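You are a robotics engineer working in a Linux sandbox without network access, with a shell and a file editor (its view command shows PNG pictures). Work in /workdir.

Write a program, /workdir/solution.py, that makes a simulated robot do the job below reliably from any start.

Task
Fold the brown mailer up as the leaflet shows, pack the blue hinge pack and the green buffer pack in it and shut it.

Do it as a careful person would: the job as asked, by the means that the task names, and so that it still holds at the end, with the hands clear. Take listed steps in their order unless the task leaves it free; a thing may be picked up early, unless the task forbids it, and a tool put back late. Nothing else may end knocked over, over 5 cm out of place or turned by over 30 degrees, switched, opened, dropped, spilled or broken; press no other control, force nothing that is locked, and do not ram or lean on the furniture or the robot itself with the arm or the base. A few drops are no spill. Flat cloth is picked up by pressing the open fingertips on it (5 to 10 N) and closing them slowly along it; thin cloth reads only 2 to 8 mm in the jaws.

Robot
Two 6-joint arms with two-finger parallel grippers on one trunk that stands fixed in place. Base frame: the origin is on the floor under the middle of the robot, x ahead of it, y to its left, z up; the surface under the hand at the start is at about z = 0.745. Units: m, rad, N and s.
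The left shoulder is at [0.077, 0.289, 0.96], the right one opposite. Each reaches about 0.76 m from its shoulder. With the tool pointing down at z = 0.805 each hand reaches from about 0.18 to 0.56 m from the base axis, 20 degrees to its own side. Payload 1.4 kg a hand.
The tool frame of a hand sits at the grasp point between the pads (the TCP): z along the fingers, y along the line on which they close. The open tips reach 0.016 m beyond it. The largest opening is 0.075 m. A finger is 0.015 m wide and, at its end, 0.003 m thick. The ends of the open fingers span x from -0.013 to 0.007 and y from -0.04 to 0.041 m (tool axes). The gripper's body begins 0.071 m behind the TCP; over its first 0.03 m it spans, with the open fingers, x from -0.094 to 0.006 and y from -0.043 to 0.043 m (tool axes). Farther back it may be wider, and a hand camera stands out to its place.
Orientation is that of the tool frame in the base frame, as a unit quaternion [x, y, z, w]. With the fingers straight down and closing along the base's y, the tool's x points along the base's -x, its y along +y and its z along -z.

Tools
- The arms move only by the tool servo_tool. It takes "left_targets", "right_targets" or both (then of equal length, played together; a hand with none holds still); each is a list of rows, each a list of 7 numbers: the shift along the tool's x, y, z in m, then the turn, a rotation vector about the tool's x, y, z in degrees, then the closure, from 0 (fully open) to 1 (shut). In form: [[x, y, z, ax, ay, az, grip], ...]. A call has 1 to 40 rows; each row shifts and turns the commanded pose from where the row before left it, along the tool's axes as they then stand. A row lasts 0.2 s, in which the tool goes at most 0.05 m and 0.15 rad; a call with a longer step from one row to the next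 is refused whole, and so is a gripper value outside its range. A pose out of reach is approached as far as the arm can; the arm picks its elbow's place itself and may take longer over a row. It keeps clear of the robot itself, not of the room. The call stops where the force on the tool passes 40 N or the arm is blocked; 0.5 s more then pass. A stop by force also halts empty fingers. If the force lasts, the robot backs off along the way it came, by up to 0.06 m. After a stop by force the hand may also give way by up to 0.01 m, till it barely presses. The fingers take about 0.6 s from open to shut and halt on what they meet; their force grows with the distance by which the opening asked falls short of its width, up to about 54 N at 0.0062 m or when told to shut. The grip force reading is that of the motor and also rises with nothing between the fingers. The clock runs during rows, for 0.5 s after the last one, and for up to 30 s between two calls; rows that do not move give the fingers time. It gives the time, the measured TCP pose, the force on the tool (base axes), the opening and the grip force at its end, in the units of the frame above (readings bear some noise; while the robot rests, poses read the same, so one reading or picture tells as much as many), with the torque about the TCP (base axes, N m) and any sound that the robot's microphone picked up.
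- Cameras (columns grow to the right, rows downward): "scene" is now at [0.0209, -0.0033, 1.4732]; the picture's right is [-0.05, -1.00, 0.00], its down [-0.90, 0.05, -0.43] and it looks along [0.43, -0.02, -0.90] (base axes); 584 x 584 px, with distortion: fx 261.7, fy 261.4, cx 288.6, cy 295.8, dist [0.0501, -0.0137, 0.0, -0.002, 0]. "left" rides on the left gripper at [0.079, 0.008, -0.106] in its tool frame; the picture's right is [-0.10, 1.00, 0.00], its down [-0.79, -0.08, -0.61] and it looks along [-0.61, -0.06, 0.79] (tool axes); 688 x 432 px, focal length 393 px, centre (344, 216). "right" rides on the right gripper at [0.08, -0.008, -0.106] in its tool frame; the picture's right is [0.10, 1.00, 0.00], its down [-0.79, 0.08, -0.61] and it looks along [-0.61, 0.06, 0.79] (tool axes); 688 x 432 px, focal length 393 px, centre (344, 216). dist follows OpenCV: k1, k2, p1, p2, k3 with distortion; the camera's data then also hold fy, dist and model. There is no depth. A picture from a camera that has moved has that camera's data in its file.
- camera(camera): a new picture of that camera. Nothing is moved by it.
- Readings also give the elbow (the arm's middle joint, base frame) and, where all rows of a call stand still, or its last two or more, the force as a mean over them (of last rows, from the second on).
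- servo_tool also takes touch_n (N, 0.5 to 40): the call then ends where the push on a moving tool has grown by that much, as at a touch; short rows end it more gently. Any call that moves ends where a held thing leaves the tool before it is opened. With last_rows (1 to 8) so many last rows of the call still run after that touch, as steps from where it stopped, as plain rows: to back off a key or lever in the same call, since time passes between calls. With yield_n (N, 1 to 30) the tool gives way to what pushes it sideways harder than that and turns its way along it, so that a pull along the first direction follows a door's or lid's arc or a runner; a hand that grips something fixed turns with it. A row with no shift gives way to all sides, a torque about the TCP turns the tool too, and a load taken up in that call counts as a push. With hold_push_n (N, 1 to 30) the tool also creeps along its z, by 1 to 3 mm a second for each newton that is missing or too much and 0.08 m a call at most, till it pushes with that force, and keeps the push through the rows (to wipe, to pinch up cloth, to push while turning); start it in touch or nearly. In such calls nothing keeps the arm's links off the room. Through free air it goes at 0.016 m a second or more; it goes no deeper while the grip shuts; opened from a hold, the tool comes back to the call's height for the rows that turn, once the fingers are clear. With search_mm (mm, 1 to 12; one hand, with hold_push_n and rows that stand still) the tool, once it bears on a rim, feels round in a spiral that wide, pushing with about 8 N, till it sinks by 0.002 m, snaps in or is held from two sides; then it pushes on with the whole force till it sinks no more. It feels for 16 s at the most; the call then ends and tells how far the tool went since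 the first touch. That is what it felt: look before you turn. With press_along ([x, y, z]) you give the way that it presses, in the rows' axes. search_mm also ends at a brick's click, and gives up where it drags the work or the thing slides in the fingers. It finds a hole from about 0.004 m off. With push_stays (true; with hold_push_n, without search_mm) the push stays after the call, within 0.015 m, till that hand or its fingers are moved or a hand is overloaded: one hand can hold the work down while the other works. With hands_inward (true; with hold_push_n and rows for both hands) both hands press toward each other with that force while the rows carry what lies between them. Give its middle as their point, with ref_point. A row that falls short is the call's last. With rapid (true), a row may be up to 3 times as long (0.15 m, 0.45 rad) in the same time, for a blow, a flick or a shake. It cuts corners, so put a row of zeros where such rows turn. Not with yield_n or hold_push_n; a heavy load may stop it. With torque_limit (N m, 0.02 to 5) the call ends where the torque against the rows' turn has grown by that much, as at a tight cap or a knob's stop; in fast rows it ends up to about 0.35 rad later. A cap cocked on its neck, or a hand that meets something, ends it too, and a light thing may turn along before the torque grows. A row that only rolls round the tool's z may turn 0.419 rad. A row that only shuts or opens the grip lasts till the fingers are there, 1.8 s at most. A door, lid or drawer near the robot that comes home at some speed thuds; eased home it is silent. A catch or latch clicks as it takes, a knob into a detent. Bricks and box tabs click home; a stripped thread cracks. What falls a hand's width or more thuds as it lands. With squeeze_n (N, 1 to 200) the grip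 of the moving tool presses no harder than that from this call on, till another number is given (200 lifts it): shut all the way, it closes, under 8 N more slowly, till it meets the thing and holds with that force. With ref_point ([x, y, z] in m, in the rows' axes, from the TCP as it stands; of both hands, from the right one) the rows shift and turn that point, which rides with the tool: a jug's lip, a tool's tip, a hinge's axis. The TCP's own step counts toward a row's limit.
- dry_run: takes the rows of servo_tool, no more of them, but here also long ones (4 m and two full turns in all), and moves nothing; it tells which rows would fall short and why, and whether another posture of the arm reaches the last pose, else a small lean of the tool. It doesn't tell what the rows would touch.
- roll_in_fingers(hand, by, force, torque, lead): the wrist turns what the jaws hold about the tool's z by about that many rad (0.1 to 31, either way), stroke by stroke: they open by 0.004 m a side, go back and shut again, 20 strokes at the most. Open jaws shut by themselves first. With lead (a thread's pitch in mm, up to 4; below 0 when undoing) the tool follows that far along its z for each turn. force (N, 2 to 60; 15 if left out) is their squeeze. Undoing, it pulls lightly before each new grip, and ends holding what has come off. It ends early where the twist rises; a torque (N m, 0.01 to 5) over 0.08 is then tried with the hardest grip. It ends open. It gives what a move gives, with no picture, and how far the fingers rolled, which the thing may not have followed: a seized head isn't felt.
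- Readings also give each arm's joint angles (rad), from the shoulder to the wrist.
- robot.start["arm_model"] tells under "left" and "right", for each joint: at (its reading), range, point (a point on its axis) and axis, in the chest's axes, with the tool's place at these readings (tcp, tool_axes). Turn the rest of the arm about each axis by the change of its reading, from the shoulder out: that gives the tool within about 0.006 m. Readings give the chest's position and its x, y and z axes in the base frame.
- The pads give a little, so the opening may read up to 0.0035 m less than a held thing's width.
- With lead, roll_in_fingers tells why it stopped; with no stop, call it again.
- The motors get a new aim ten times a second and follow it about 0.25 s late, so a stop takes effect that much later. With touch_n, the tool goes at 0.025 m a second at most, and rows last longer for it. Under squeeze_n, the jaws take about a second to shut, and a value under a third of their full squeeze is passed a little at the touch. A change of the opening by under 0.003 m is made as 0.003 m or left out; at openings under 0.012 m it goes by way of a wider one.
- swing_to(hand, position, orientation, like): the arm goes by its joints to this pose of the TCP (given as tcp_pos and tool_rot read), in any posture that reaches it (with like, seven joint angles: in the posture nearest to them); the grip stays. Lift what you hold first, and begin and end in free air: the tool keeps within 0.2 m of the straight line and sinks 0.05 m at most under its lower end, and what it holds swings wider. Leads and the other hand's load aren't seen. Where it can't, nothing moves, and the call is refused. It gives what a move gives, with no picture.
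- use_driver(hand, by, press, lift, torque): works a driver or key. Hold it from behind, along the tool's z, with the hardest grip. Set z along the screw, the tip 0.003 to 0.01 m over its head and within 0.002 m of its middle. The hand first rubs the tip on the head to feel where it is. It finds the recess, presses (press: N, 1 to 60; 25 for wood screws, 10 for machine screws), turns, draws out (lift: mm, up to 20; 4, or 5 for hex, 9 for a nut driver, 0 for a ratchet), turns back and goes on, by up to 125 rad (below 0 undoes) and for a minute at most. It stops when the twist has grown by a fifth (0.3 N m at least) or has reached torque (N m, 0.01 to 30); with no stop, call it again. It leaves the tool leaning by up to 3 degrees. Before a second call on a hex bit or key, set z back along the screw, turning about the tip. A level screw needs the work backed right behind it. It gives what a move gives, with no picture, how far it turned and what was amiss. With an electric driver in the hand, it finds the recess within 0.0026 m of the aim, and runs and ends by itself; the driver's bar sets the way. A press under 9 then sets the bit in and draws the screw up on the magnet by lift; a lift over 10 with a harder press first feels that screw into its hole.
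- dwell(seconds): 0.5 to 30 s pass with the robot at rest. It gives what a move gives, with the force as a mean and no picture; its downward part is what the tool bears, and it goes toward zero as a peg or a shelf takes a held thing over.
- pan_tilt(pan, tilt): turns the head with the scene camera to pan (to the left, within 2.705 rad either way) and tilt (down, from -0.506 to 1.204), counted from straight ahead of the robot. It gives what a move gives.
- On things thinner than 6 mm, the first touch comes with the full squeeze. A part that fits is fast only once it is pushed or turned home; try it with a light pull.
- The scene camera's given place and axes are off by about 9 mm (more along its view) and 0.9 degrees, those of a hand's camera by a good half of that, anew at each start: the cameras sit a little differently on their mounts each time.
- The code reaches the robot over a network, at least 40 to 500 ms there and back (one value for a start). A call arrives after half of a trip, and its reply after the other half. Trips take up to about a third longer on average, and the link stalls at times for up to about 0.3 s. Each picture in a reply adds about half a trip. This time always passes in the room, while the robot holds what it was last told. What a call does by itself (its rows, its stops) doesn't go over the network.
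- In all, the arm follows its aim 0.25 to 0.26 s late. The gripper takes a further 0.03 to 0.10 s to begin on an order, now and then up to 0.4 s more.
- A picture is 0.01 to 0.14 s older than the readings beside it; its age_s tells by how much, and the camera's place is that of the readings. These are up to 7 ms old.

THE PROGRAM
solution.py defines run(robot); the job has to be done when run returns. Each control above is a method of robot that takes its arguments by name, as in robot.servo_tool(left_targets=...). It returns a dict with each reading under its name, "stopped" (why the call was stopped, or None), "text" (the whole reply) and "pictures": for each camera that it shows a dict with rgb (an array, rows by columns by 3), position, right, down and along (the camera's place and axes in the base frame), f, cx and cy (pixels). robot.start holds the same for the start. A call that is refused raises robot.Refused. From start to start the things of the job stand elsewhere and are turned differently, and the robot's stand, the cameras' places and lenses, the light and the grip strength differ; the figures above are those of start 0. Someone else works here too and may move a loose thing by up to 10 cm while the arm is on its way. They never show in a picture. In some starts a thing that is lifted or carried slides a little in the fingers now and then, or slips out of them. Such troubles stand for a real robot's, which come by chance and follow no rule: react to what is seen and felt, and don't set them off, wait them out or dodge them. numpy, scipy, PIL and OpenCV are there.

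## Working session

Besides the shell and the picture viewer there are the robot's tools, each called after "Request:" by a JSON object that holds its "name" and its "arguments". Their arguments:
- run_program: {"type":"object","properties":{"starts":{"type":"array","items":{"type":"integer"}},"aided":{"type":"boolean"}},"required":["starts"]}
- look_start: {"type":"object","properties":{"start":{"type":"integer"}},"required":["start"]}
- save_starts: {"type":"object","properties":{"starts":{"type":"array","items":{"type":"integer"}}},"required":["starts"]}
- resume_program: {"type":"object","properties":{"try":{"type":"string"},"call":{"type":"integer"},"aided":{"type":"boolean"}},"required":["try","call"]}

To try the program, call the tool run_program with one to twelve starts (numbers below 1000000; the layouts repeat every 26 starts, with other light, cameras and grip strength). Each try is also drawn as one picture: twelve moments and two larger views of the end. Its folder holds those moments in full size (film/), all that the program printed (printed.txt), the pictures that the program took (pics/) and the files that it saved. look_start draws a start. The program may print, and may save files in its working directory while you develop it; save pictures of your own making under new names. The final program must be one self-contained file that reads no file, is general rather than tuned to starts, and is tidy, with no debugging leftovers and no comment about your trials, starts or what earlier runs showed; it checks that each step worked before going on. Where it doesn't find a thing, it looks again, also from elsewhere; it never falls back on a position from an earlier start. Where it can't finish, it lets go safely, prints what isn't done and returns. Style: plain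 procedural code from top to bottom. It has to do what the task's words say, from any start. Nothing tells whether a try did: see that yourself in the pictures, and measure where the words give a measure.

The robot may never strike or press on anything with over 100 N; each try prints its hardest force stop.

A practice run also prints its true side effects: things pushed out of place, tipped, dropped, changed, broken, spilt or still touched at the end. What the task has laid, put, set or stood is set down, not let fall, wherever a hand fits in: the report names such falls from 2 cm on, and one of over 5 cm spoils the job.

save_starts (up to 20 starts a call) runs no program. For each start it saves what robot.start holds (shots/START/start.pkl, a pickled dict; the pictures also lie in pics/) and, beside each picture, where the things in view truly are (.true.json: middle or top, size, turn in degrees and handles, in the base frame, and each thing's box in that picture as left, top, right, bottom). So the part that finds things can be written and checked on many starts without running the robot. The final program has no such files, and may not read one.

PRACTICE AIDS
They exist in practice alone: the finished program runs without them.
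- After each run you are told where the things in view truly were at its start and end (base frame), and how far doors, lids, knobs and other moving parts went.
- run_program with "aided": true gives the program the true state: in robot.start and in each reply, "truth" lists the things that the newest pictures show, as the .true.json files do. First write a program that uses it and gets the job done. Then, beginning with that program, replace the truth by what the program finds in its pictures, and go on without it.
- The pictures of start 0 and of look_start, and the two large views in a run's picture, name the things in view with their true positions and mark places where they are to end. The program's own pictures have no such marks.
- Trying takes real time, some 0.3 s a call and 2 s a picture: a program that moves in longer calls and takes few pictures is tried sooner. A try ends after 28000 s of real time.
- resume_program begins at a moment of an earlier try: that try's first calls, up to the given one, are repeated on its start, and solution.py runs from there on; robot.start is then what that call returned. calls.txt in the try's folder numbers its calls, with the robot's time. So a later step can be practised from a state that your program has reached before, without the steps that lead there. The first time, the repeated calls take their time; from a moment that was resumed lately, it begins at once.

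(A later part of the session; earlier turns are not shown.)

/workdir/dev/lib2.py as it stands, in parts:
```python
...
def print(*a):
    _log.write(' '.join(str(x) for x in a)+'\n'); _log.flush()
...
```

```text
truly, at the start (base frame, m): brown mailer middle [0.375, -0.025, 0.746], turned -90.0 degrees; blue hinge pack middle [0.37, 0.329, 0.755], turned -101.0 degrees; brown mailer inside top [0.379, -0.025, 0.748], turned -90.0 degrees; green buffer pack middle [0.371, -0.362, 0.754], turned -90.0 degrees; brown mailer right outer wall middle [0.375, -0.167, 0.746], turned to 0.0 degrees (shut 90.0, open 0.0); brown mailer right wall top middle [0.375, -0.205, 0.746], turned to 0.0 degrees (shut 90.0, open 0.0); brown mailer left front ear middle [0.276, 0.11, 0.746], turned to -0.0 degrees (shut 90.0, open 0.0); brown mailer left outer wall middle [0.375, 0.117, 0.746], turned to 0.0 degrees (shut 90.0, open 0.0); brown mailer right inner wall middle [0.375, -0.242, 0.746], turned to 0.0 degrees (shut 90.0, open 0.0); brown mailer left wall top middle [0.375, 0.155, 0.746], turned to 0.0 degrees (shut 90.0, open 0.0); brown mailer right front ear middle [0.276, -0.16, 0.746], turned to -0.0 degrees (shut 90.0, open 0.0); brown mailer left inner wall middle [0.375, 0.192, 0.746], turned to 0.0 degrees (shut 90.0, open 0.0); brown mailer right back ear middle [0.474, -0.16, 0.746], turned to 0.0 degrees (shut 90.0, open 0.0); brown mailer front wall middle [0.275, -0.025, 0.746], turned to 0.0 degrees (shut 90.0, open 0.0); brown mailer left back ear middle [0.474, 0.11, 0.746], turned to 0.0 degrees (shut 90.0, open 0.0); brown mailer back wall middle [0.476, -0.025, 0.746], turned to -0.0 degrees (shut 90.0, open 0.0)
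truly, at the end (base frame, m): brown mailer left wall top middle [0.417, 0.108, 0.815], turned to 87.1 degrees (shut 90.0, open 0.0); brown mailer right wall top middle [0.42, -0.102, 0.814], turned to 90.5 degrees (shut 90.0, open 0.0); brown mailer left outer wall middle [0.417, 0.112, 0.781], turned to 89.6 degrees (shut 90.0, open 0.0); brown mailer right outer wall middle [0.42, -0.105, 0.781], turned to 89.6 degrees (shut 90.0, open 0.0); brown mailer left inner wall middle [0.417, 0.105, 0.781], turned to 92.3 degrees (shut 90.0, open 0.0); brown mailer left lid wing middle [0.417, 0.098, 0.787], turned to 93.9 degrees (shut 90.0, open 0.0); brown mailer right inner wall middle [0.42, -0.098, 0.781], turned to 88.9 degrees (shut 90.0, open 0.0); brown mailer right lid wing middle [0.419, -0.093, 0.787], turned to 92.9 degrees (shut 90.0, open 0.0); brown mailer front wall middle [0.351, 0.002, 0.78], turned to 89.2 degrees (shut 90.0, open 0.0); brown mailer lid middle [0.418, 0.003, 0.812], turned to 90.9 degrees (shut 90.0, open 0.0)
truly, parts that move: brown mailer right outer wall turns from 90 (shut) to 0 (open) degrees: 0 at the start, 0 to 90.4 on the way, 89.6 at the end; brown mailer right wall top turns from 90 (shut) to 0 (open) degrees: 0 at the start, 0 to 96 on the way, 90.5 at the end; brown mailer left front ear turns from 90 (shut) to 0 (open) degrees: -0 at the start, -3 to 124.4 on the way, 89.6 at the end; brown mailer left outer wall turns from 90 (shut) to 0 (open) degrees: 0 at the start, -0.1 to 94.7 on the way, 89.6 at the end; brown mailer right inner wall turns from 90 (shut) to 0 (open) degrees: 0 at the start, 0 to 110 on the way, 88.9 at the end; brown mailer left wall top turns from 90 (shut) to 0 (open) degrees: 0 at the start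, -0.2 to 90.1 on the way, 87.1 at the end; brown mailer right front ear turns from 90 (shut) to 0 (open) degrees: -0 at the start, -3 to 155.5 on the way, 89.6 at the end; brown mailer left inner wall turns from 90 (shut) to 0 (open) degrees: 0 at the start, 0 to 112.3 on the way, 92.3 at the end

start 258: the program ran to its end; ended at 1275 s after 482 calls; force stops 0; side effects: none; picture: runs/103_start258/film.png
truly, at the start (base frame, m): brown mailer middle [0.375, 0.125, 0.746], turned -90.0 degrees; blue hinge pack middle [0.383, 0.48, 0.755], turned -74.0 degrees; brown mailer inside top [0.379, 0.125, 0.748], turned -90.0 degrees; green buffer pack middle [0.447, -0.239, 0.754], turned -84.0 degrees; brown mailer left front ear middle [0.276, 0.26, 0.746], turned to -0.0 degrees (shut 90.0, open 0.0); brown mailer left outer wall middle [0.375, 0.267, 0.746], turned to 0.0 degrees (shut 90.0, open 0.0); brown mailer left wall top middle [0.375, 0.305, 0.746], turned to 0.0 degrees (shut 90.0, open 0.0); brown mailer left inner wall middle [0.375, 0.342, 0.746], turned to 0.0 degrees (shut 90.0, open 0.0); brown mailer front wall middle [0.275, 0.125, 0.746], turned to 0.0 degrees (shut 90.0, open 0.0); brown mailer left back ear middle [0.474, 0.26, 0.746], turned to 0.0 degrees (shut 90.0, open 0.0); brown mailer back wall middle [0.476, 0.125, 0.746], turned to -0.0 degrees (shut 90.0, open 0.0); brown mailer right front ear middle [0.276, -0.01, 0.746], turned to -0.0 degrees (shut 90.0, open 0.0); brown mailer left lid wing middle [0.576, 0.248, 0.746], turned to 0.0 degrees (shut 90.0, open 0.0); brown mailer right inner wall middle [0.375, -0.092, 0.746], turned to 0.0 degrees (shut 90.0, open 0.0); brown mailer right outer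 wall middle [0.375, -0.017, 0.746], turned to 0.0 degrees (shut 90.0, open 0.0); brown mailer lid middle [0.574, 0.125, 0.746], turned to 0.0 degrees (shut 90.0, open 0.0)
truly, at the end (base frame, m): brown mailer right wall top middle [0.395, -0.122, 0.815], turned to 85.8 degrees (shut 90.0, open 0.0); brown mailer left wall top middle [0.409, 0.088, 0.814], turned to 90.4 degrees (shut 90.0, open 0.0); brown mailer right front ear middle [0.358, -0.12, 0.78], turned to 89.6 degrees (shut 90.0, open 0.0); brown mailer right outer wall middle [0.395, -0.125, 0.781], turned to 89.6 degrees (shut 90.0, open 0.0); brown mailer left outer wall middle [0.409, 0.091, 0.781], turned to 89.6 degrees (shut 90.0, open 0.0); brown mailer right inner wall middle [0.395, -0.118, 0.781], turned to 93.6 degrees (shut 90.0, open 0.0); brown mailer left inner wall middle [0.409, 0.084, 0.781], turned to 89.0 degrees (shut 90.0, open 0.0); brown mailer right lid wing middle [0.395, -0.112, 0.787], turned to 94.3 degrees (shut 90.0, open 0.0); brown mailer left lid wing middle [0.408, 0.079, 0.787], turned to 91.1 degrees (shut 90.0, open 0.0); brown mailer front wall middle [0.335, -0.013, 0.78], turned to 89.3 degrees (shut 90.0, open 0.0); brown mailer lid middle [0.402, -0.017, 0.812], turned to 90.9 degrees (shut 90.0, open 0.0)
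truly, parts that move: brown mailer left front ear turns from 90 (shut) to 0 (open) degrees: -0 at the start, -4.9 to 153.8 on the way, 89.6 at the end; brown mailer left outer wall turns from 90 (shut) to 0 (open) degrees: 0 at the start, 0 to 90.4 on the way, 89.6 at the end; brown mailer left wall top turns from 90 (shut) to 0 (open) degrees: 0 at the start, 0 to 98.7 on the way, 90.4 at the end; brown mailer left inner wall turns from 90 (shut) to 0 (open) degrees: 0 at the start, 0 to 108.7 on the way, 89 at the end; brown mailer front wall turns from 90 (shut) to 0 (open) degrees: 0 at the start, 0 to 138.1 on the way, 89.3 at the end; brown mailer left back ear turns from 90 (shut) to 0 (open) degrees: 0 at the start, -1.1 to 155.9 on the way, 89.6 at the end; brown mailer back wall turns from 90 (shut) to 0 (open) degrees: -0 at the start, -0 to 142.3 on the way, 91.1 at the end; brown mailer right front ear turns from 90 (shut) to 0 (open) degrees: -0 at the start, -4.9 to 123.7 on the way, 89.6 at the end

start 259: the program ran to its end; ended at 1203 s after 469 calls; force stops 0; side effects: none; picture: runs/103_start259/film.png
truly, at the start (base frame, m): brown mailer middle [0.375, 0.075, 0.746], turned -90.0 degrees; blue hinge pack middle [0.426, 0.423, 0.755], turned 173.0 degrees; brown mailer inside top [0.379, 0.075, 0.748], turned -90.0 degrees; green buffer pack middle [0.407, -0.275, 0.754], turned -79.0 degrees; brown mailer right front ear middle [0.276, -0.06, 0.746], turned to -0.0 degrees (shut 90.0, open 0.0); brown mailer right outer wall middle [0.375, -0.067, 0.746], turned to 0.0 degrees (shut 90.0, open 0.0); brown mailer right wall top middle [0.375, -0.105, 0.746], turned to 0.0 degrees (shut 90.0, open 0.0);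 brown mailer right inner wall middle [0.375, -0.142, 0.746], turned to 0.0 degrees (shut 90.0, open 0.0); brown mailer left front ear middle [0.276, 0.21, 0.746], turned to -0.0 degrees (shut 90.0, open 0.0); brown mailer right back ear middle [0.474, -0.06, 0.746], turned to 0.0 degrees (shut 90.0, open 0.0); brown mailer front wall middle [0.275, 0.075, 0.746], turned to 0.0 degrees (shut 90.0, open 0.0); brown mailer left outer wall middle [0.375, 0.217, 0.746], turned to 0.0 degrees (shut 90.0, open 0.0); brown mailer left wall top middle [0.375, 0.255, 0.746], turned to 0.0 degrees (shut 90.0, open 0.0); brown mailer left inner wall middle [0.375, 0.292, 0.746], turned to 0.0 degrees (shut 90.0, open 0.0); brown mailer back wall middle [0.476, 0.075, 0.746], turned to -0.0 degrees (shut 90.0, open 0.0); brown mailer left back ear middle [0.474, 0.21, 0.746], turned to 0.0 degrees (shut 90.0, open 0.0)
truly, at the end (base frame, m): brown mailer right wall top middle [0.402, -0.109, 0.815], turned to 86.9 degrees (shut 90.0, open 0.0); brown mailer left wall top middle [0.398, 0.102, 0.815], turned to 88.7 degrees (shut 90.0, open 0.0); brown mailer right outer wall middle [0.402, -0.112, 0.781], turned to 89.6 degrees (shut 90.0, open 0.0); brown mailer left outer wall middle [0.398, 0.105, 0.781], turned to 89.6 degrees (shut 90.0, open 0.0); brown mailer right inner wall middle [0.402, -0.105, 0.781], turned to 92.5 degrees (shut 90.0, open 0.0); brown mailer right lid wing middle [0.402, -0.099, 0.787], turned to 93.8 degrees (shut 90.0, open 0.0); brown mailer left inner wall middle [0.398, 0.098, 0.781], turned to 90.7 degrees (shut 90.0, open 0.0); brown mailer left lid wing middle [0.398, 0.093, 0.787], turned to 91.9 degrees (shut 90.0, open 0.0); brown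 mailer front wall middle [0.333, -0.005, 0.78], turned to 89.2 degrees (shut 90.0, open 0.0); brown mailer lid middle [0.4, -0.004, 0.812], turned to 90.9 degrees (shut 90.0, open 0.0)
truly, parts that move: brown mailer right front ear turns from 90 (shut) to 0 (open) degrees: -0 at the start, -4.2 to 122 on the way, 89.6 at the end; brown mailer right outer wall turns from 90 (shut) to 0 (open) degrees: 0 at the start, 0 to 94.4 on the way, 89.6 at the end; brown mailer right wall top turns from 90 (shut) to 0 (open) degrees: 0 at the start, -0.2 to 89.9 on the way, 86.9 at the end; brown mailer right inner wall turns from 90 (shut) to 0 (open) degrees: 0 at the start, 0 to 109.8 on the way, 92.5 at the end; brown mailer left front ear turns from 90 (shut) to 0 (open) degrees: -0 at the start, -4.2 to 154.5 on the way, 89.6 at the end; brown mailer right back ear turns from 90 (shut) to 0 (open) degrees: 0 at the start, -15.5 to 128.1 on the way, 89.6 at the end; brown mailer front wall turns from 90 (shut) to 0 (open) degrees: 0 at the start, 0 to 137.6 on the way, 89.2 at the end; brown mailer left outer wall turns from 90 (shut) to 0 (open) degrees: 0 at the start, -0.2 to 90.4 on the way, 89.6 at the end

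start 260: the program ran to its end; ended at 1205 s after 456 calls; force stops 0; side effects: none; picture: runs/103_start260/film.png
truly, at the start (base frame, m): brown mailer middle [0.325, -0.025, 0.746], turned -90.0 degrees; blue hinge pack middle [0.34, 0.326, 0.755], turned 123.0 degrees; brown mailer inside top [0.329, -0.025, 0.748], turned -90.0 degrees; green buffer pack middle [0.307, -0.35, 0.754], turned -103.0 degrees; brown mailer left outer wall middle [0.325, 0.117, 0.746], turned to 0.0 degrees (shut 90.0, open 0.0); brown mailer left wall top middle [0.325, 0.155, 0.746], turned to 0.0 degrees (shut 90.0, open 0.0); brown mailer left inner wall middle [0.325, 0.192, 0.746], turned to 0.0 degrees (shut 90.0, open 0.0); brown mailer left front ear middle [0.226, 0.11, 0.746], turned to -0.0 degrees (shut 90.0, open 0.0); brown mailer left back ear middle [0.424, 0.11, 0.746], turned to 0.0 degrees (shut 90.0, open 0.0); brown mailer right outer wall middle [0.325, -0.167, 0.746], turned to 0.0 degrees (shut 90.0, open 0.0); brown mailer right wall top middle [0.325, -0.205, 0.746], turned to 0.0 degrees (shut 90.0, open 0.0); brown mailer right front ear middle [0.226, -0.16, 0.746], turned to -0.0 degrees (shut 90.0, open 0.0); brown mailer right inner wall middle [0.325, -0.242, 0.746], turned to 0.0 degrees (shut 90.0, open 0.0); brown mailer front wall middle [0.225, -0.025, 0.746], turned to 0.0 degrees (shut 90.0, open 0.0); brown mailer back wall middle [0.426, -0.025, 0.746], turned to -0.0 degrees (shut 90.0, open 0.0); brown mailer right back ear middle [0.424, -0.16, 0.746], turned to 0.0 degrees (shut 90.0, open 0.0)
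truly, at the end (base frame, m): brown mailer left wall top middle [0.415, 0.109, 0.815], turned to 86.6 degrees (shut 90.0, open 0.0); brown mailer right wall top middle [0.416, -0.101, 0.815], turned to 89.6 degrees (shut 90.0, open 0.0); brown mailer left outer wall middle [0.415, 0.113, 0.781], turned to 89.6 degrees (shut 90.0, open 0.0); brown mailer right outer wall middle [0.416, -0.105, 0.781], turned to 89.6 degrees (shut 90.0, open 0.0); brown mailer left inner wall middle [0.415, 0.105, 0.781], turned to 92.8 degrees (shut 90.0, open 0.0); brown mailer left lid wing middle [0.415, 0.099, 0.787], turned to 93.7 degrees (shut 90.0, open 0.0); brown mailer right inner wall middle [0.416, -0.097, 0.781], turned to 89.8 degrees (shut 90.0, open 0.0); brown mailer right lid wing middle [0.416, -0.092, 0.787], turned to 92.1 degrees (shut 90.0, open 0.0); brown mailer front wall middle [0.348, 0.004, 0.78], turned to 89.2 degrees (shut 90.0, open 0.0); brown mailer lid middle [0.416, 0.004, 0.812], turned to 90.9 degrees (shut 90.0, open 0.0)
truly, parts that move: brown mailer left outer wall turns from 90 (shut) to 0 (open) degrees: 0 at the start, 0 to 95 on the way, 89.6 at the end; brown mailer left wall top turns from 90 (shut) to 0 (open) degrees: 0 at the start, -0.3 to 89.5 on the way, 86.6 at the end; brown mailer left inner wall turns from 90 (shut) to 0 (open) degrees: 0 at the start, 0 to 112.4 on the way, 92.8 at the end; brown mailer left front ear turns from 90 (shut) to 0 (open) degrees: -0 at the start, -3.3 to 128.3 on the way, 89.6 at the end; brown mailer left back ear turns from 90 (shut) to 0 (open) degrees: 0 at the start, -14.2 to 128.7 on the way, 89.6 at the end; brown mailer right outer wall turns from 90 (shut) to 0 (open) degrees: 0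 at the start, 0 to 90.4 on the way, 89.6 at the end; brown mailer right wall top turns from 90 (shut) to 0 (open) degrees: 0 at the start, 0 to 98.6 on the way, 89.6 at the end; brown mailer right front ear turns from 90 (shut) to 0 (open) degrees: -0 at the start, -3.3 to 157.7 on the way, 89.6 at the end

start 261: the program ran to its end; ended at 1256 s after 437 calls; force stops 0; side effects: none; picture: runs/103_start261/film.png
truly, at the start (base frame, m): brown mailer middle [0.425, -0.025, 0.746], turned -90.0 degrees; blue hinge pack middle [0.486, 0.331, 0.755], turned 13.0 degrees; brown mailer inside top [0.429, -0.025, 0.748], turned -90.0 degrees; green buffer pack middle [0.475, -0.371, 0.754], turned -74.0 degrees; brown mailer right front ear middle [0.326, -0.16, 0.746], turned to -0.0 degrees (shut 90.0, open 0.0); brown mailer left front ear middle [0.326, 0.11, 0.746], turned to -0.0 degrees (shut 90.0, open 0.0); brown mailer front wall middle [0.325, -0.025, 0.746], turned to 0.0 degrees (shut 90.0, open 0.0); brown mailer left wall top middle [0.425, 0.155, 0.746], turned to 0.0 degrees (shut 90.0, open 0.0); brown mailer left outer wall middle [0.425, 0.117, 0.746], turned to 0.0 degrees (shut 90.0, open 0.0); brown mailer left inner wall middle [0.425, 0.192, 0.746], turned to 0.0 degrees (shut 90.0, open 0.0); brown mailer right outer wall middle [0.425, -0.167, 0.746], turned to 0.0 degrees (shut 90.0, open 0.0); brown mailer right wall top middle [0.425, -0.205, 0.746], turned to 0.0 degrees (shut 90.0, open 0.0); brown mailer right inner wall middle [0.425, -0.242, 0.746], turned to 0.0 degrees (shut 90.0, open 0.0); brown mailer left back ear middle [0.524, 0.11, 0.746], turned to 0.0 degrees (shut 90.0, open 0.0); brown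 mailer right back ear middle [0.524, -0.16, 0.746], turned to 0.0 degrees (shut 90.0, open 0.0); brown mailer back wall middle [0.526, -0.025, 0.746], turned to -0.0 degrees (shut 90.0, open 0.0)
truly, at the end (base frame, m): brown mailer left wall top middle [0.421, 0.094, 0.815], turned to 88.5 degrees (shut 90.0, open 0.0); brown mailer left outer wall middle [0.421, 0.097, 0.781], turned to 89.6 degrees (shut 90.0, open 0.0); brown mailer left inner wall middle [0.42, 0.09, 0.781], turned to 90.9 degrees (shut 90.0, open 0.0); brown mailer right wall top middle [0.415, -0.117, 0.815], turned to 89.6 degrees (shut 90.0, open 0.0); brown mailer left lid wing middle [0.42, 0.084, 0.787], turned to 93.4 degrees (shut 90.0, open 0.0); brown mailer right outer wall middle [0.415, -0.12, 0.781], turned to 89.6 degrees (shut 90.0, open 0.0); brown mailer right inner wall middle [0.415, -0.113, 0.781], turned to 89.8 degrees (shut 90.0, open 0.0); brown mailer right lid wing middle [0.415, -0.108, 0.787], turned to 89.8 degrees (shut 90.0, open 0.0); brown mailer front wall middle [0.351, -0.01, 0.78], turned to 89.2 degrees (shut 90.0, open 0.0); brown mailer lid middle [0.418, -0.011, 0.812], turned to 90.9 degrees (shut 90.0, open 0.0)
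truly, parts that move: brown mailer right front ear turns from 90 (shut) to 0 (open) degrees: -0 at the start, -3.3 to 153.2 on the way, 89.6 at the end; brown mailer left front ear turns from 90 (shut) to 0 (open) degrees: -0 at the start, -3.3 to 125.3 on the way, 89.6 at the end; brown mailer front wall turns from 90 (shut) to 0 (open) degrees: 0 at the start, 0 to 137 on the way, 89.2 at the end; brown mailer left wall top turns from 90 (shut) to 0 (open) degrees: 0 at the start, -0.2 to 90.1 on the way, 88.5 at the end; brown mailer left outer wall turns from 90 (shut) to 0 (open) degrees: 0 at the start, 0 to 94.8 on the way, 89.6 at the end; brown mailer left inner wall turns from 90 (shut) to 0 (open) degrees: 0 at the start, 0 to 109.3 on the way, 90.9 at the end; brown mailer right outer wall turns from 90 (shut) to 0 (open) degrees: 0 at the start, 0 to 90.4 on the way, 89.6 at the end; brown mailer right wall top turns from 90 (shut) to 0 (open) degrees: 0 at the start, 0 to 94.4 on the way, 89.6 at the end

start 262: the program ran to its end; ended at 1166 s after 431 calls; force stops 0; side effects: none; picture: runs/103_start262/film.png
truly, at the start (base frame, m): brown mailer middle [0.375, -0.025, 0.746], turned -90.0 degrees; blue hinge pack middle [0.44, 0.312, 0.755], turned 83.0 degrees; brown mailer inside top [0.379, -0.025, 0.748], turned -90.0 degrees; green buffer pack middle [0.389, -0.379, 0.754], turned -79.0 degrees; brown mailer left front ear middle [0.276, 0.11, 0.746], turned to -0.0 degrees (shut 90.0, open 0.0); brown mailer left outer wall middle [0.375, 0.117, 0.746], turned to 0.0 degrees (shut 90.0, open 0.0); brown mailer left wall top middle [0.375, 0.155, 0.746], turned to 0.0 degrees (shut 90.0, open 0.0); brown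 mailer left inner wall middle [0.375, 0.192, 0.746], turned to 0.0 degrees (shut 90.0, open 0.0); brown mailer right front ear middle [0.276, -0.16, 0.746], turned to -0.0 degrees (shut 90.0, open 0.0); brown mailer front wall middle [0.275, -0.025, 0.746], turned to 0.0 degrees (shut 90.0, open 0.0); brown mailer right outer wall middle [0.375, -0.167, 0.746], turned to 0.0 degrees (shut 90.0, open 0.0); brown mailer right wall top middle [0.375, -0.205, 0.746], turned to 0.0 degrees (shut 90.0, open 0.0); brown mailer left back ear middle [0.474, 0.11, 0.746], turned to 0.0 degrees (shut 90.0, open 0.0); brown mailer right inner wall middle [0.375, -0.242, 0.746], turned to 0.0 degrees (shut 90.0, open 0.0); brown mailer back wall middle [0.476, -0.025, 0.746], turned to -0.0 degrees (shut 90.0, open 0.0); brown mailer right back ear middle [0.474, -0.16, 0.746], turned to 0.0 degrees (shut 90.0, open 0.0)
truly, at the end (base frame, m): brown mailer right wall top middle [0.404, -0.109, 0.815], turned to 89.7 degrees (shut 90.0, open 0.0); brown mailer left wall top middle [0.411, 0.102, 0.815], turned to 87.7 degrees (shut 90.0, open 0.0); brown mailer right outer wall middle [0.404, -0.112, 0.781], turned to 89.6 degrees (shut 90.0, open 0.0); brown mailer left outer wall middle [0.411, 0.105, 0.781], turned to 89.6 degrees (shut 90.0, open 0.0); brown mailer right inner wall middle [0.404, -0.105, 0.781], turned to 89.7 degrees (shut 90.0, open 0.0); brown mailer left inner wall middle [0.411, 0.098, 0.781], turned to 91.7 degrees (shut 90.0, open 0.0); brown mailer right lid wing middle [0.404, -0.099, 0.787], turned to 92.7 degrees (shut 90.0, open 0.0); brown mailer left lid wing middle [0.41, 0.092, 0.787], turned to 93.0 degrees (shut 90.0, open 0.0); brown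 mailer front wall middle [0.34, -0.001, 0.78], turned to 89.2 degrees (shut 90.0, open 0.0); brown mailer lid middle [0.408, -0.003, 0.812], turned to 90.9 degrees (shut 90.0, open 0.0)
truly, parts that move: brown mailer left front ear turns from 90 (shut) to 0 (open) degrees: -0 at the start, -2.8 to 125.3 on the way, 89.6 at the end; brown mailer left outer wall turns from 90 (shut) to 0 (open) degrees: 0 at the start, -0.1 to 94.6 on the way, 89.6 at the end; brown mailer left wall top turns from 90 (shut) to 0 (open) degrees: 0 at the start, -0.2 to 90.1 on the way, 87.7 at the end; brown mailer left inner wall turns from 90 (shut) to 0 (open) degrees: 0 at the start, 0 to 109.8 on the way, 91.7 at the end; brown mailer right front ear turns from 90 (shut) to 0 (open) degrees: -0 at the start, -2.8 to 154.6 on the way, 89.6 at the end; brown mailer front wall turns from 90 (shut) to 0 (open) degrees: 0 at the start, 0 to 136.6 on the way, 89.2 at the end; brown mailer right outer wall turns from 90 (shut) to 0 (open) degrees: 0 at the start, 0 to 90.4 on the way, 89.6 at the end; brown mailer right wall top turns from 90 (shut) to 0 (open) degrees: 0 at the start, 0 to 94.6 on the way, 89.7 at the end

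start 263: the program ran to its end; ended at 1199 s after 470 calls; force stops 0; side effects: none; picture: runs/103_start263/film.png
truly, at the start (base frame, m): brown mailer middle [0.375, 0.025, 0.746], turned -90.0 degrees; blue hinge pack middle [0.428, 0.361, 0.755], turned -105.0 degrees; brown mailer inside top [0.379, 0.025, 0.748], turned -90.0 degrees; green buffer pack middle [0.412, -0.336, 0.754], turned -91.0 degrees; brown mailer left front ear middle [0.276, 0.16, 0.746], turned to -0.0 degrees (shut 90.0, open 0.0); brown mailer left outer wall middle [0.375, 0.167, 0.746], turned to 0.0 degrees (shut 90.0, open 0.0); brown mailer left wall top middle [0.375, 0.205, 0.746], turned to 0.0 degrees (shut 90.0, open 0.0); brown mailer left inner wall middle [0.375, 0.242, 0.746], turned to 0.0 degrees (shut 90.0, open 0.0); brown mailer right front ear middle [0.276, -0.11, 0.746], turned to -0.0 degrees (shut 90.0, open 0.0); brown mailer front wall middle [0.275, 0.025, 0.746], turned to 0.0 degrees (shut 90.0, open 0.0); brown mailer right outer wall middle [0.375, -0.117, 0.746], turned to 0.0 degrees (shut 90.0, open 0.0); brown mailer right wall top middle [0.375, -0.155, 0.746], turned to 0.0 degrees (shut 90.0, open 0.0); brown mailer right inner wall middle [0.375, -0.192, 0.746], turned to 0.0 degrees (shut 90.0, open 0.0); brown mailer left back ear middle [0.474, 0.16, 0.746], turned to 0.0 degrees (shut 90.0, open 0.0); brown mailer right back ear middle [0.474, -0.11, 0.746], turned to 0.0 degrees (shut 90.0, open 0.0); brown mailer back wall middle [0.476, 0.025, 0.746], turned to -0.0 degrees (shut 90.0, open 0.0)
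truly, at the end (base frame, m): brown mailer left wall top middle [0.397, 0.099, 0.815], turned to 90.4 degrees (shut 90.0, open 0.0); brown mailer right wall top middle [0.402, -0.111, 0.815], turned to 85.8 degrees (shut 90.0, open 0.0); brown mailer left outer wall middle [0.397, 0.102, 0.781], turned to 89.6 degrees (shut 90.0, open 0.0); brown mailer right outer wall middle [0.402, -0.115, 0.781], turned to 89.6 degrees (shut 90.0, open 0.0); brown mailer left inner wall middle [0.397, 0.095, 0.781], turned to 89.0 degrees (shut 90.0, open 0.0); brown mailer right inner wall middle [0.402, -0.107, 0.781], turned to 93.6 degrees (shut 90.0, open 0.0); brown mailer left lid wing middle [0.397, 0.09, 0.787], turned to 92.4 degrees (shut 90.0, open 0.0); brown mailer right lid wing middle [0.402, -0.102, 0.787], turned to 93.0 degrees (shut 90.0, open 0.0); brown mailer front wall middle [0.332, -0.008, 0.78], turned to 89.3 degrees (shut 90.0, open 0.0); brown mailer lid middle [0.4, -0.006, 0.812], turned to 90.9 degrees (shut 90.0, open 0.0)
truly, parts that move: brown mailer left front ear turns from 90 (shut) to 0 (open) degrees: -0 at the start, -3.5 to 152.8 on the way, 89.6 at the end; brown mailer left outer wall turns from 90 (shut) to 0 (open) degrees: 0 at the start, 0 to 90.4 on the way, 89.6 at the end; brown mailer left wall top turns from 90 (shut) to 0 (open) degrees: 0 at the start, 0 to 95.1 on the way, 90.4 at the end; brown mailer left inner wall turns from 90 (shut) to 0 (open) degrees: 0 at the start, 0 to 108.6 on the way, 89 at the end; brown mailer right front ear turns from 90 (shut) to 0 (open) degrees: -0 at the start, -3.5 to 124.5 on the way, 89.6 at the end; brown mailer front wall turns from 90 (shut) to 0 (open) degrees: 0 at the start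, 0 to 137.1 on the way, 89.3 at the end; brown mailer right outer wall turns from 90 (shut) to 0 (open) degrees: 0 at the start, -0.1 to 94.6 on the way, 89.6 at the end; brown mailer right wall top turns from 90 (shut) to 0 (open) degrees: 0 at the start, -0.3 to 89.5 on the way, 85.8 at the end

start 264: the program ran to its end; ended at 1211 s after 478 calls; force stops 0; side effects: none; picture: runs/103_start264/film.png
truly, at the start (base frame, m): brown mailer middle [0.325, 0.075, 0.746], turned -90.0 degrees; blue hinge pack middle [0.386, 0.435, 0.755], turned -170.0 degrees; brown mailer inside top [0.329, 0.075, 0.748], turned -90.0 degrees; green buffer pack middle [0.31, -0.275, 0.754], turned -87.0 degrees; brown mailer right outer wall middle [0.325, -0.067, 0.746], turned to 0.0 degrees (shut 90.0, open 0.0); brown mailer right wall top middle [0.325, -0.105, 0.746], turned to 0.0 degrees (shut 90.0, open 0.0); brown mailer right inner wall middle [0.325, -0.142, 0.746], turned to 0.0 degrees (shut 90.0, open 0.0); brown mailer right back ear middle [0.424, -0.06, 0.746], turned to 0.0 degrees (shut 90.0, open 0.0); brown mailer right front ear middle [0.226, -0.06, 0.746], turned to -0.0 degrees (shut 90.0, open 0.0); brown mailer left wall top middle [0.325, 0.255, 0.746], turned to 0.0 degrees (shut 90.0, open 0.0); brown mailer left inner wall middle [0.325, 0.292, 0.746], turned to 0.0 degrees (shut 90.0, open 0.0); brown mailer left outer wall middle [0.325, 0.217, 0.746], turned to 0.0 degrees (shut 90.0, open 0.0); brown mailer left front ear middle [0.226, 0.21, 0.746], turned to -0.0 degrees (shut 90.0, open 0.0); brown mailer left back ear middle [0.424, 0.21, 0.746], turned to 0.0 degrees (shut 90.0, open 0.0); brown mailer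 back wall middle [0.426, 0.075, 0.746], turned to -0.0 degrees (shut 90.0, open 0.0); brown mailer front wall middle [0.225, 0.075, 0.746], turned to 0.0 degrees (shut 90.0, open 0.0)
truly, at the end (base frame, m): brown mailer left wall top middle [0.418, 0.103, 0.815], turned to 89.9 degrees (shut 90.0, open 0.0); brown mailer right wall top middle [0.422, -0.107, 0.815], turned to 86.9 degrees (shut 90.0, open 0.0); brown mailer left outer wall middle [0.418, 0.107, 0.781], turned to 89.6 degrees (shut 90.0, open 0.0); brown mailer left inner wall middle [0.418, 0.1, 0.781], turned to 89.5 degrees (shut 90.0, open 0.0); brown mailer left lid wing middle [0.418, 0.094, 0.787], turned to 92.2 degrees (shut 90.0, open 0.0); brown mailer right outer wall middle [0.422, -0.11, 0.781], turned to 89.6 degrees (shut 90.0, open 0.0); brown mailer right inner wall middle [0.422, -0.103, 0.781], turned to 92.5 degrees (shut 90.0, open 0.0); brown mailer right lid wing middle [0.421, -0.098, 0.787], turned to 92.0 degrees (shut 90.0, open 0.0); brown mailer front wall middle [0.353, -0.003, 0.78], turned to 89.2 degrees (shut 90.0, open 0.0); brown mailer lid middle [0.42, -0.002, 0.812], turned to 90.9 degrees (shut 90.0, open 0.0)
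truly, parts that move: brown mailer right outer wall turns from 90 (shut) to 0 (open) degrees: 0 at the start, 0 to 94.5 on the way, 89.6 at the end; brown mailer right wall top turns from 90 (shut) to 0 (open) degrees: 0 at the start, -0.3 to 90 on the way, 86.9 at the end; brown mailer right inner wall turns from 90 (shut) to 0 (open) degrees: 0 at the start, 0 to 111.5 on the way, 92.5 at the end; brown mailer right back ear turns from 90 (shut) to 0 (open) degrees: 0 at the start, -15.1 to 129.5 on the way, 89.6 at the end; brown mailer right front ear turns from 90 (shut) to 0 (open) degrees: -0 at the start, -4.3 to 126.9 on the way, 89.6 at the end; brown mailer left wall top turns from 90 (shut) to 0 (open) degrees: 0 at the start, 0 to 94.4 on the way, 89.9 at the end; brown mailer left inner wall turns from 90 (shut) to 0 (open) degrees: 0 at the start, 0 to 111.6 on the way, 89.5 at the end; brown mailer left outer wall turns from 90 (shut) to 0 (open) degrees: 0 at the start, 0 to 90.4 on the way, 89.6 at the end

start 265: the program ran to its end; ended at 1187 s after 442 calls; force stops 0; side effects: none; picture: runs/103_start265/film.png
truly, at the start (base frame, m): brown mailer middle [0.292, 0.075, 0.746], turned -90.0 degrees; blue hinge pack middle [0.351, 0.436, 0.755], turned 17.0 degrees; brown mailer inside top [0.296, 0.075, 0.748], turned -90.0 degrees; green buffer pack middle [0.305, -0.242, 0.754], turned -79.0 degrees; brown mailer right outer wall middle [0.291, -0.067, 0.746], turned to 0.0 degrees (shut 90.0, open 0.0); brown mailer right front ear middle [0.192, -0.059, 0.746], turned to -0.0 degrees (shut 90.0, open 0.0); brown mailer right wall top middle [0.291, -0.104, 0.746], turned to 0.0 degrees (shut 90.0, open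 0.0); brown mailer right inner wall middle [0.29, -0.141, 0.746], turned to 0.0 degrees (shut 90.0, open 0.0); brown mailer front wall middle [0.191, 0.076, 0.746], turned to 0.0 degrees (shut 90.0, open 0.0); brown mailer right back ear middle [0.39, -0.06, 0.746], turned to 0.0 degrees (shut 90.0, open 0.0); brown mailer back wall middle [0.392, 0.075, 0.746], turned to -0.0 degrees (shut 90.0, open 0.0); brown mailer right lid wing middle [0.491, -0.048, 0.746], turned to 0.0 degrees (shut 90.0, open 0.0); brown mailer left outer wall middle [0.292, 0.218, 0.746], turned to 0.0 degrees (shut 90.0, open 0.0); brown mailer left front ear middle [0.193, 0.211, 0.746], turned to -0.0 degrees (shut 90.0, open 0.0); brown mailer lid middle [0.491, 0.074, 0.746], turned to 0.0 degrees (shut 90.0, open 0.0); brown mailer left back ear middle [0.391, 0.21, 0.746], turned to 0.0 degrees (shut 90.0, open 0.0)
truly, at the end (base frame, m): brown mailer left wall top middle [0.402, 0.101, 0.814], turned to 90.6 degrees (shut 90.0, open 0.0); brown mailer right wall top middle [0.399, -0.11, 0.815], turned to 87.3 degrees (shut 90.0, open 0.0); brown mailer left outer wall middle [0.402, 0.104, 0.781], turned to 89.6 degrees (shut 90.0, open 0.0); brown mailer left inner wall middle [0.402, 0.097, 0.781], turned to 88.8 degrees (shut 90.0, open 0.0); brown mailer right outer wall middle [0.399, -0.113, 0.781], turned to 89.6 degrees (shut 90.0, open 0.0); brown mailer left lid wing middle [0.402, 0.091, 0.787], turned to 92.7 degrees (shut 90.0, open 0.0); brown mailer right inner wall middle [0.399, -0.106, 0.781], turned to 92.0 degrees (shut 90.0, open 0.0); brown mailer right lid wing middle [0.399, -0.1, 0.787], turned to 93.7 degrees (shut 90.0, open 0.0); brown mailer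 front wall middle [0.334, -0.003, 0.78], turned to 89.3 degrees (shut 90.0, open 0.0); brown mailer lid middle [0.401, -0.004, 0.812], turned to 90.9 degrees (shut 90.0, open 0.0)
truly, parts that move: brown mailer right outer wall turns from 90 (shut) to 0 (open) degrees: 0 at the start, -0.1 to 94.1 on the way, 89.6 at the end; brown mailer right front ear turns from 90 (shut) to 0 (open) degrees: -0 at the start, -2.4 to 125.5 on the way, 89.6 at the end; brown mailer right wall top turns from 90 (shut) to 0 (open) degrees: 0 at the start, -0.3 to 89.7 on the way, 87.3 at the end; brown mailer right inner wall turns from 90 (shut) to 0 (open) degrees: 0 at the start, 0 to 113.9 on the way, 92 at the end; brown mailer front wall turns from 90 (shut) to 0 (open) degrees: 0 at the start, 0 to 136.3 on the way, 89.3 at the end; brown mailer right back ear turns from 90 (shut) to 0 (open) degrees: 0 at the start, -15.4 to 127.8 on the way, 89.6 at the end; brown mailer back wall turns from 90 (shut) to 0 (open) degrees: -0 at the start, -0 to 142.2 on the way, 91 at the end; brown mailer right lid wing turns from 90 (shut) to 0 (open) degrees: 0 at the start, 0 to 157.4 on the way, 93.7 at the end
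```

```bash
cd /workdir && cat runs/103*/printed.txt | head; ls runs/103_start254/pics | tail -12; tail -3 runs/103_start254/calls.txt | cut -c1-220; python3 - <<'EOF'
import glob,cv2,numpy as np
rows=[]
for d in sorted(glob.glob('runs/103_start*')):
    p=sorted(glob.glob(d+'/pics/*scene*.png'))
    a,b=[cv2.imread(x)[130:400,90:490] for x in (p[-4],p[-1])]
    cv2.putText(a,d[-3:],(4,20),0,.7,(0,0,255),2)
    rows.append(cv2.resize(np.hstack([a,b]),None,fx=.7,fy=.7,interpolation=cv2.INTER_AREA))
cv2.imwrite('/workdir/dev/check103.png',np.vstack([np.hstack(rows[i:i+3]) for i in range(0,12,3)]))
EOF
grep -c "left the tool" runs/103*/calls.txt; cmp solution.py final_103.py && echo same
```

```text
439_scene.json
439_scene.png
452_scene.json
452_scene.png
454_left.json
454_left.png
457_scene.json
457_scene.png
476_scene.json
476_scene.png
478_left.json
478_left.png
435 1146.8 s camera
436 1151.3 s servo_tool
437 1152.1 s swing_to
runs/103_start254/calls.txt:0
runs/103_start255/calls.txt:0
runs/103_start256/calls.txt:0
runs/103_start257/calls.txt:0
runs/103_start258/calls.txt:0
runs/103_start259/calls.txt:0
runs/103_start260/calls.txt:0
runs/103_start261/calls.txt:0
runs/103_start262/calls.txt:0
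runs/103_start263/calls.txt:0
runs/103_start264/calls.txt:0
runs/103_start265/calls.txt:0
same
```

View /workdir/dev/check103.png

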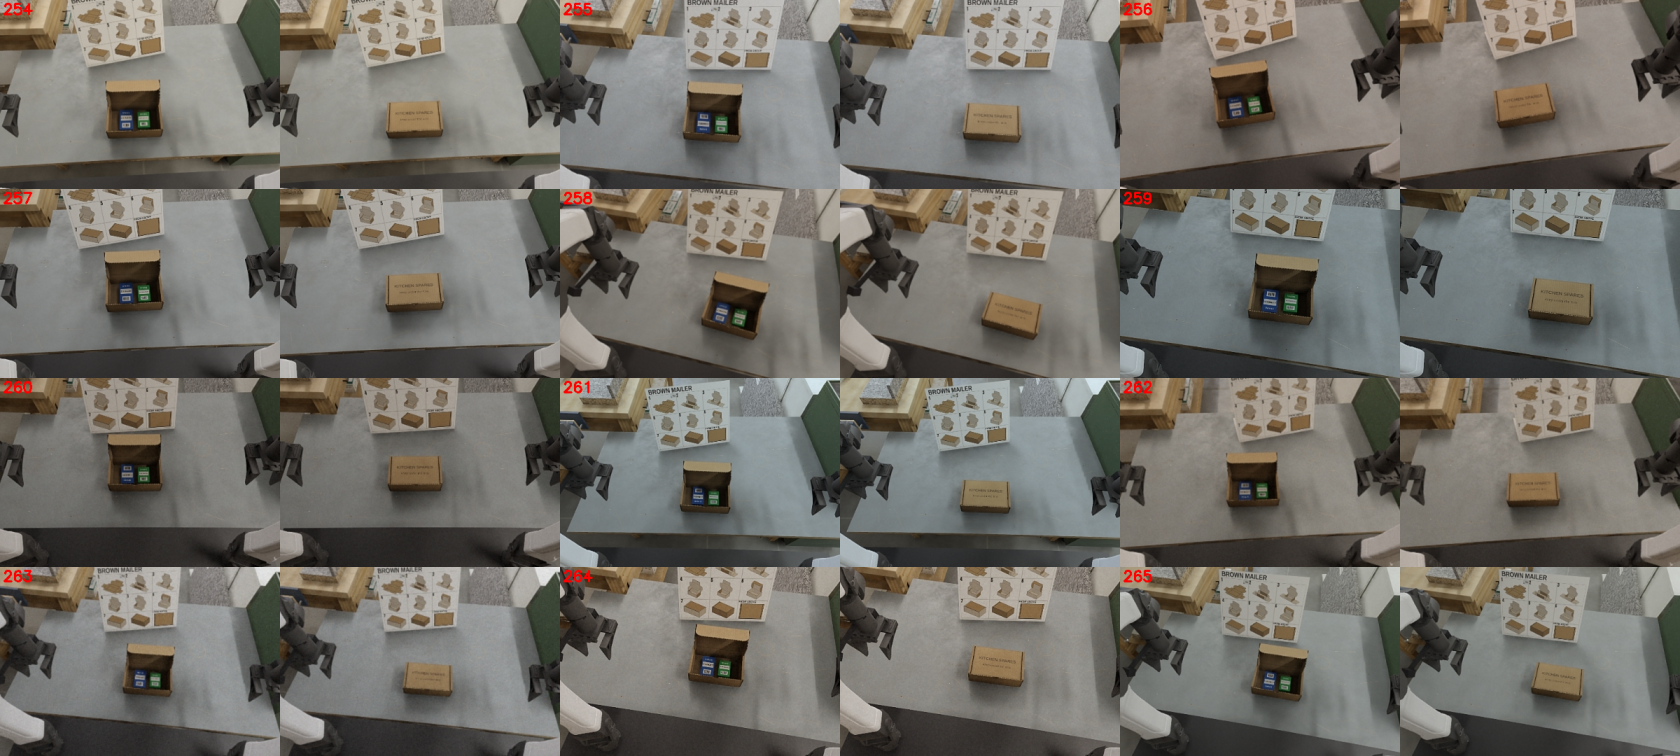

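```bash
cd /workdir && python3 - <<'EOF'
import glob,os
for d in sorted(glob.glob('runs/103_start*'))+['runs/102_start162','runs/102_start164','runs/102_start166']:
    p=[os.path.basename(x)[4] for x in sorted(glob.glob(d+'/pics/*.png'))]
    print(d[-3:],''.join(p)[-48:], sum(l.split()[-1]=='camera' for l in open(d+'/calls.txt')))
EOF
```

```text
254 ssssssslssrssssssssssslllsssrrrssssssssssssslssl 71
255 ssssssslssrssssssssssslllsssrrrssssssssssssslssl 71
256 ssssssslssrssssssssssslllsssrrrssssssssssssslssl 71
257 ssssssslssrssssssssssslllsssrrrssssssssssssslssl 71
258 ssssslssrsssssssssssslllssssrrrssssssssssssslssl 74
259 sssslssrssssssssssslllsssrssrrrssssssssssssslssl 74
260 ssssslssrssssssssssslllsssrrrrrssssssssssssslssl 73
261 ssssssslssrssssssssssslllsssrrrssssssssssssslssl 71
262 ssssssslssrssssssssssslllsssrrrssssssssssssslssl 71
263 ssslssrsssssssssssllsslllsssrrrssssssssssssslssl 75
264 sssslssrssssssssssslllsssrssrrrssssssssssssslssl 74
265 ssssslssrssssssssssslllsssrrrrrssssssssssssslssl 72
162 ssssssslssrssssssssssslllsssrrrssssssssssssslssl 71
164 ssrssssssssssslllsssrrssrrssrrrssssssssssssslssl 79
166 sssslssrssssssssssslsslllsssrrrssssssssssssslssl 74
```

```bash
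cd /workdir && python3 - <<'EOF'
import glob,os,cv2,numpy as np
rows=[]
for s,pat in (('263','sllssl'),('259','srssrr'),('264','srssrr')):
    P=sorted(glob.glob('runs/103_start%s/pics/*.png'%s)); seq=''.join(os.path.basename(x)[4] for x in P); i=seq.rindex(pat)
    ims=[]
    for x in P[i:i+6]:
        a=cv2.imread(x); a=a[110:477] if 'scene' in x else a; a=cv2.resize(a,(330,207),interpolation=cv2.INTER_AREA); cv2.putText(a,s+' '+os.path.basename(x)[:-4],(4,16),0,.55,(0,0,255),2); ims.append(a)
    rows.append(np.hstack(ims))
cv2.imwrite('dev/check103b.png',np.vstack(rows))
EOF
```

```text
(no output)
```

View /workdir/dev/check103b.png

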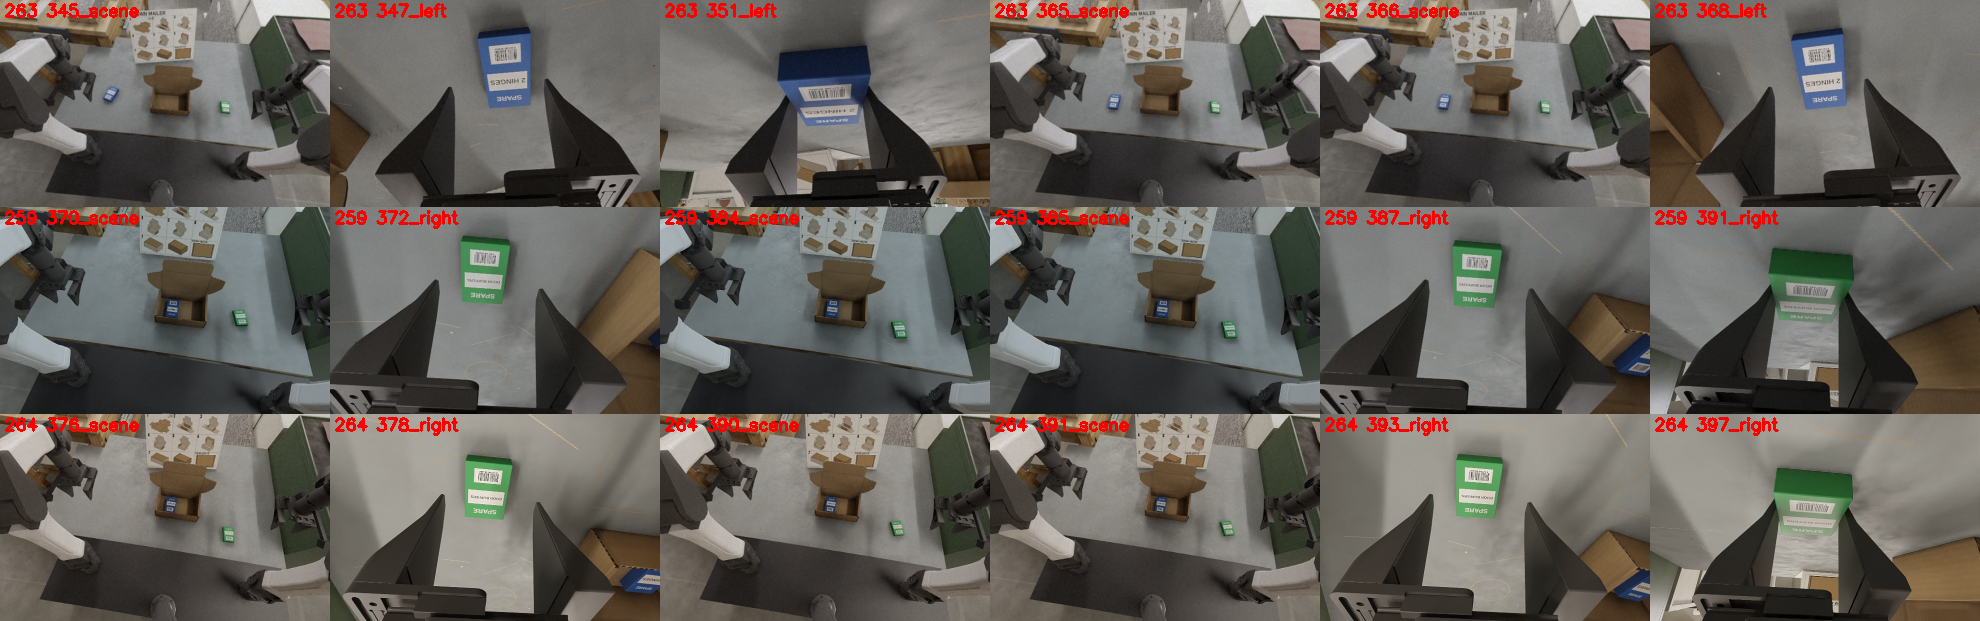

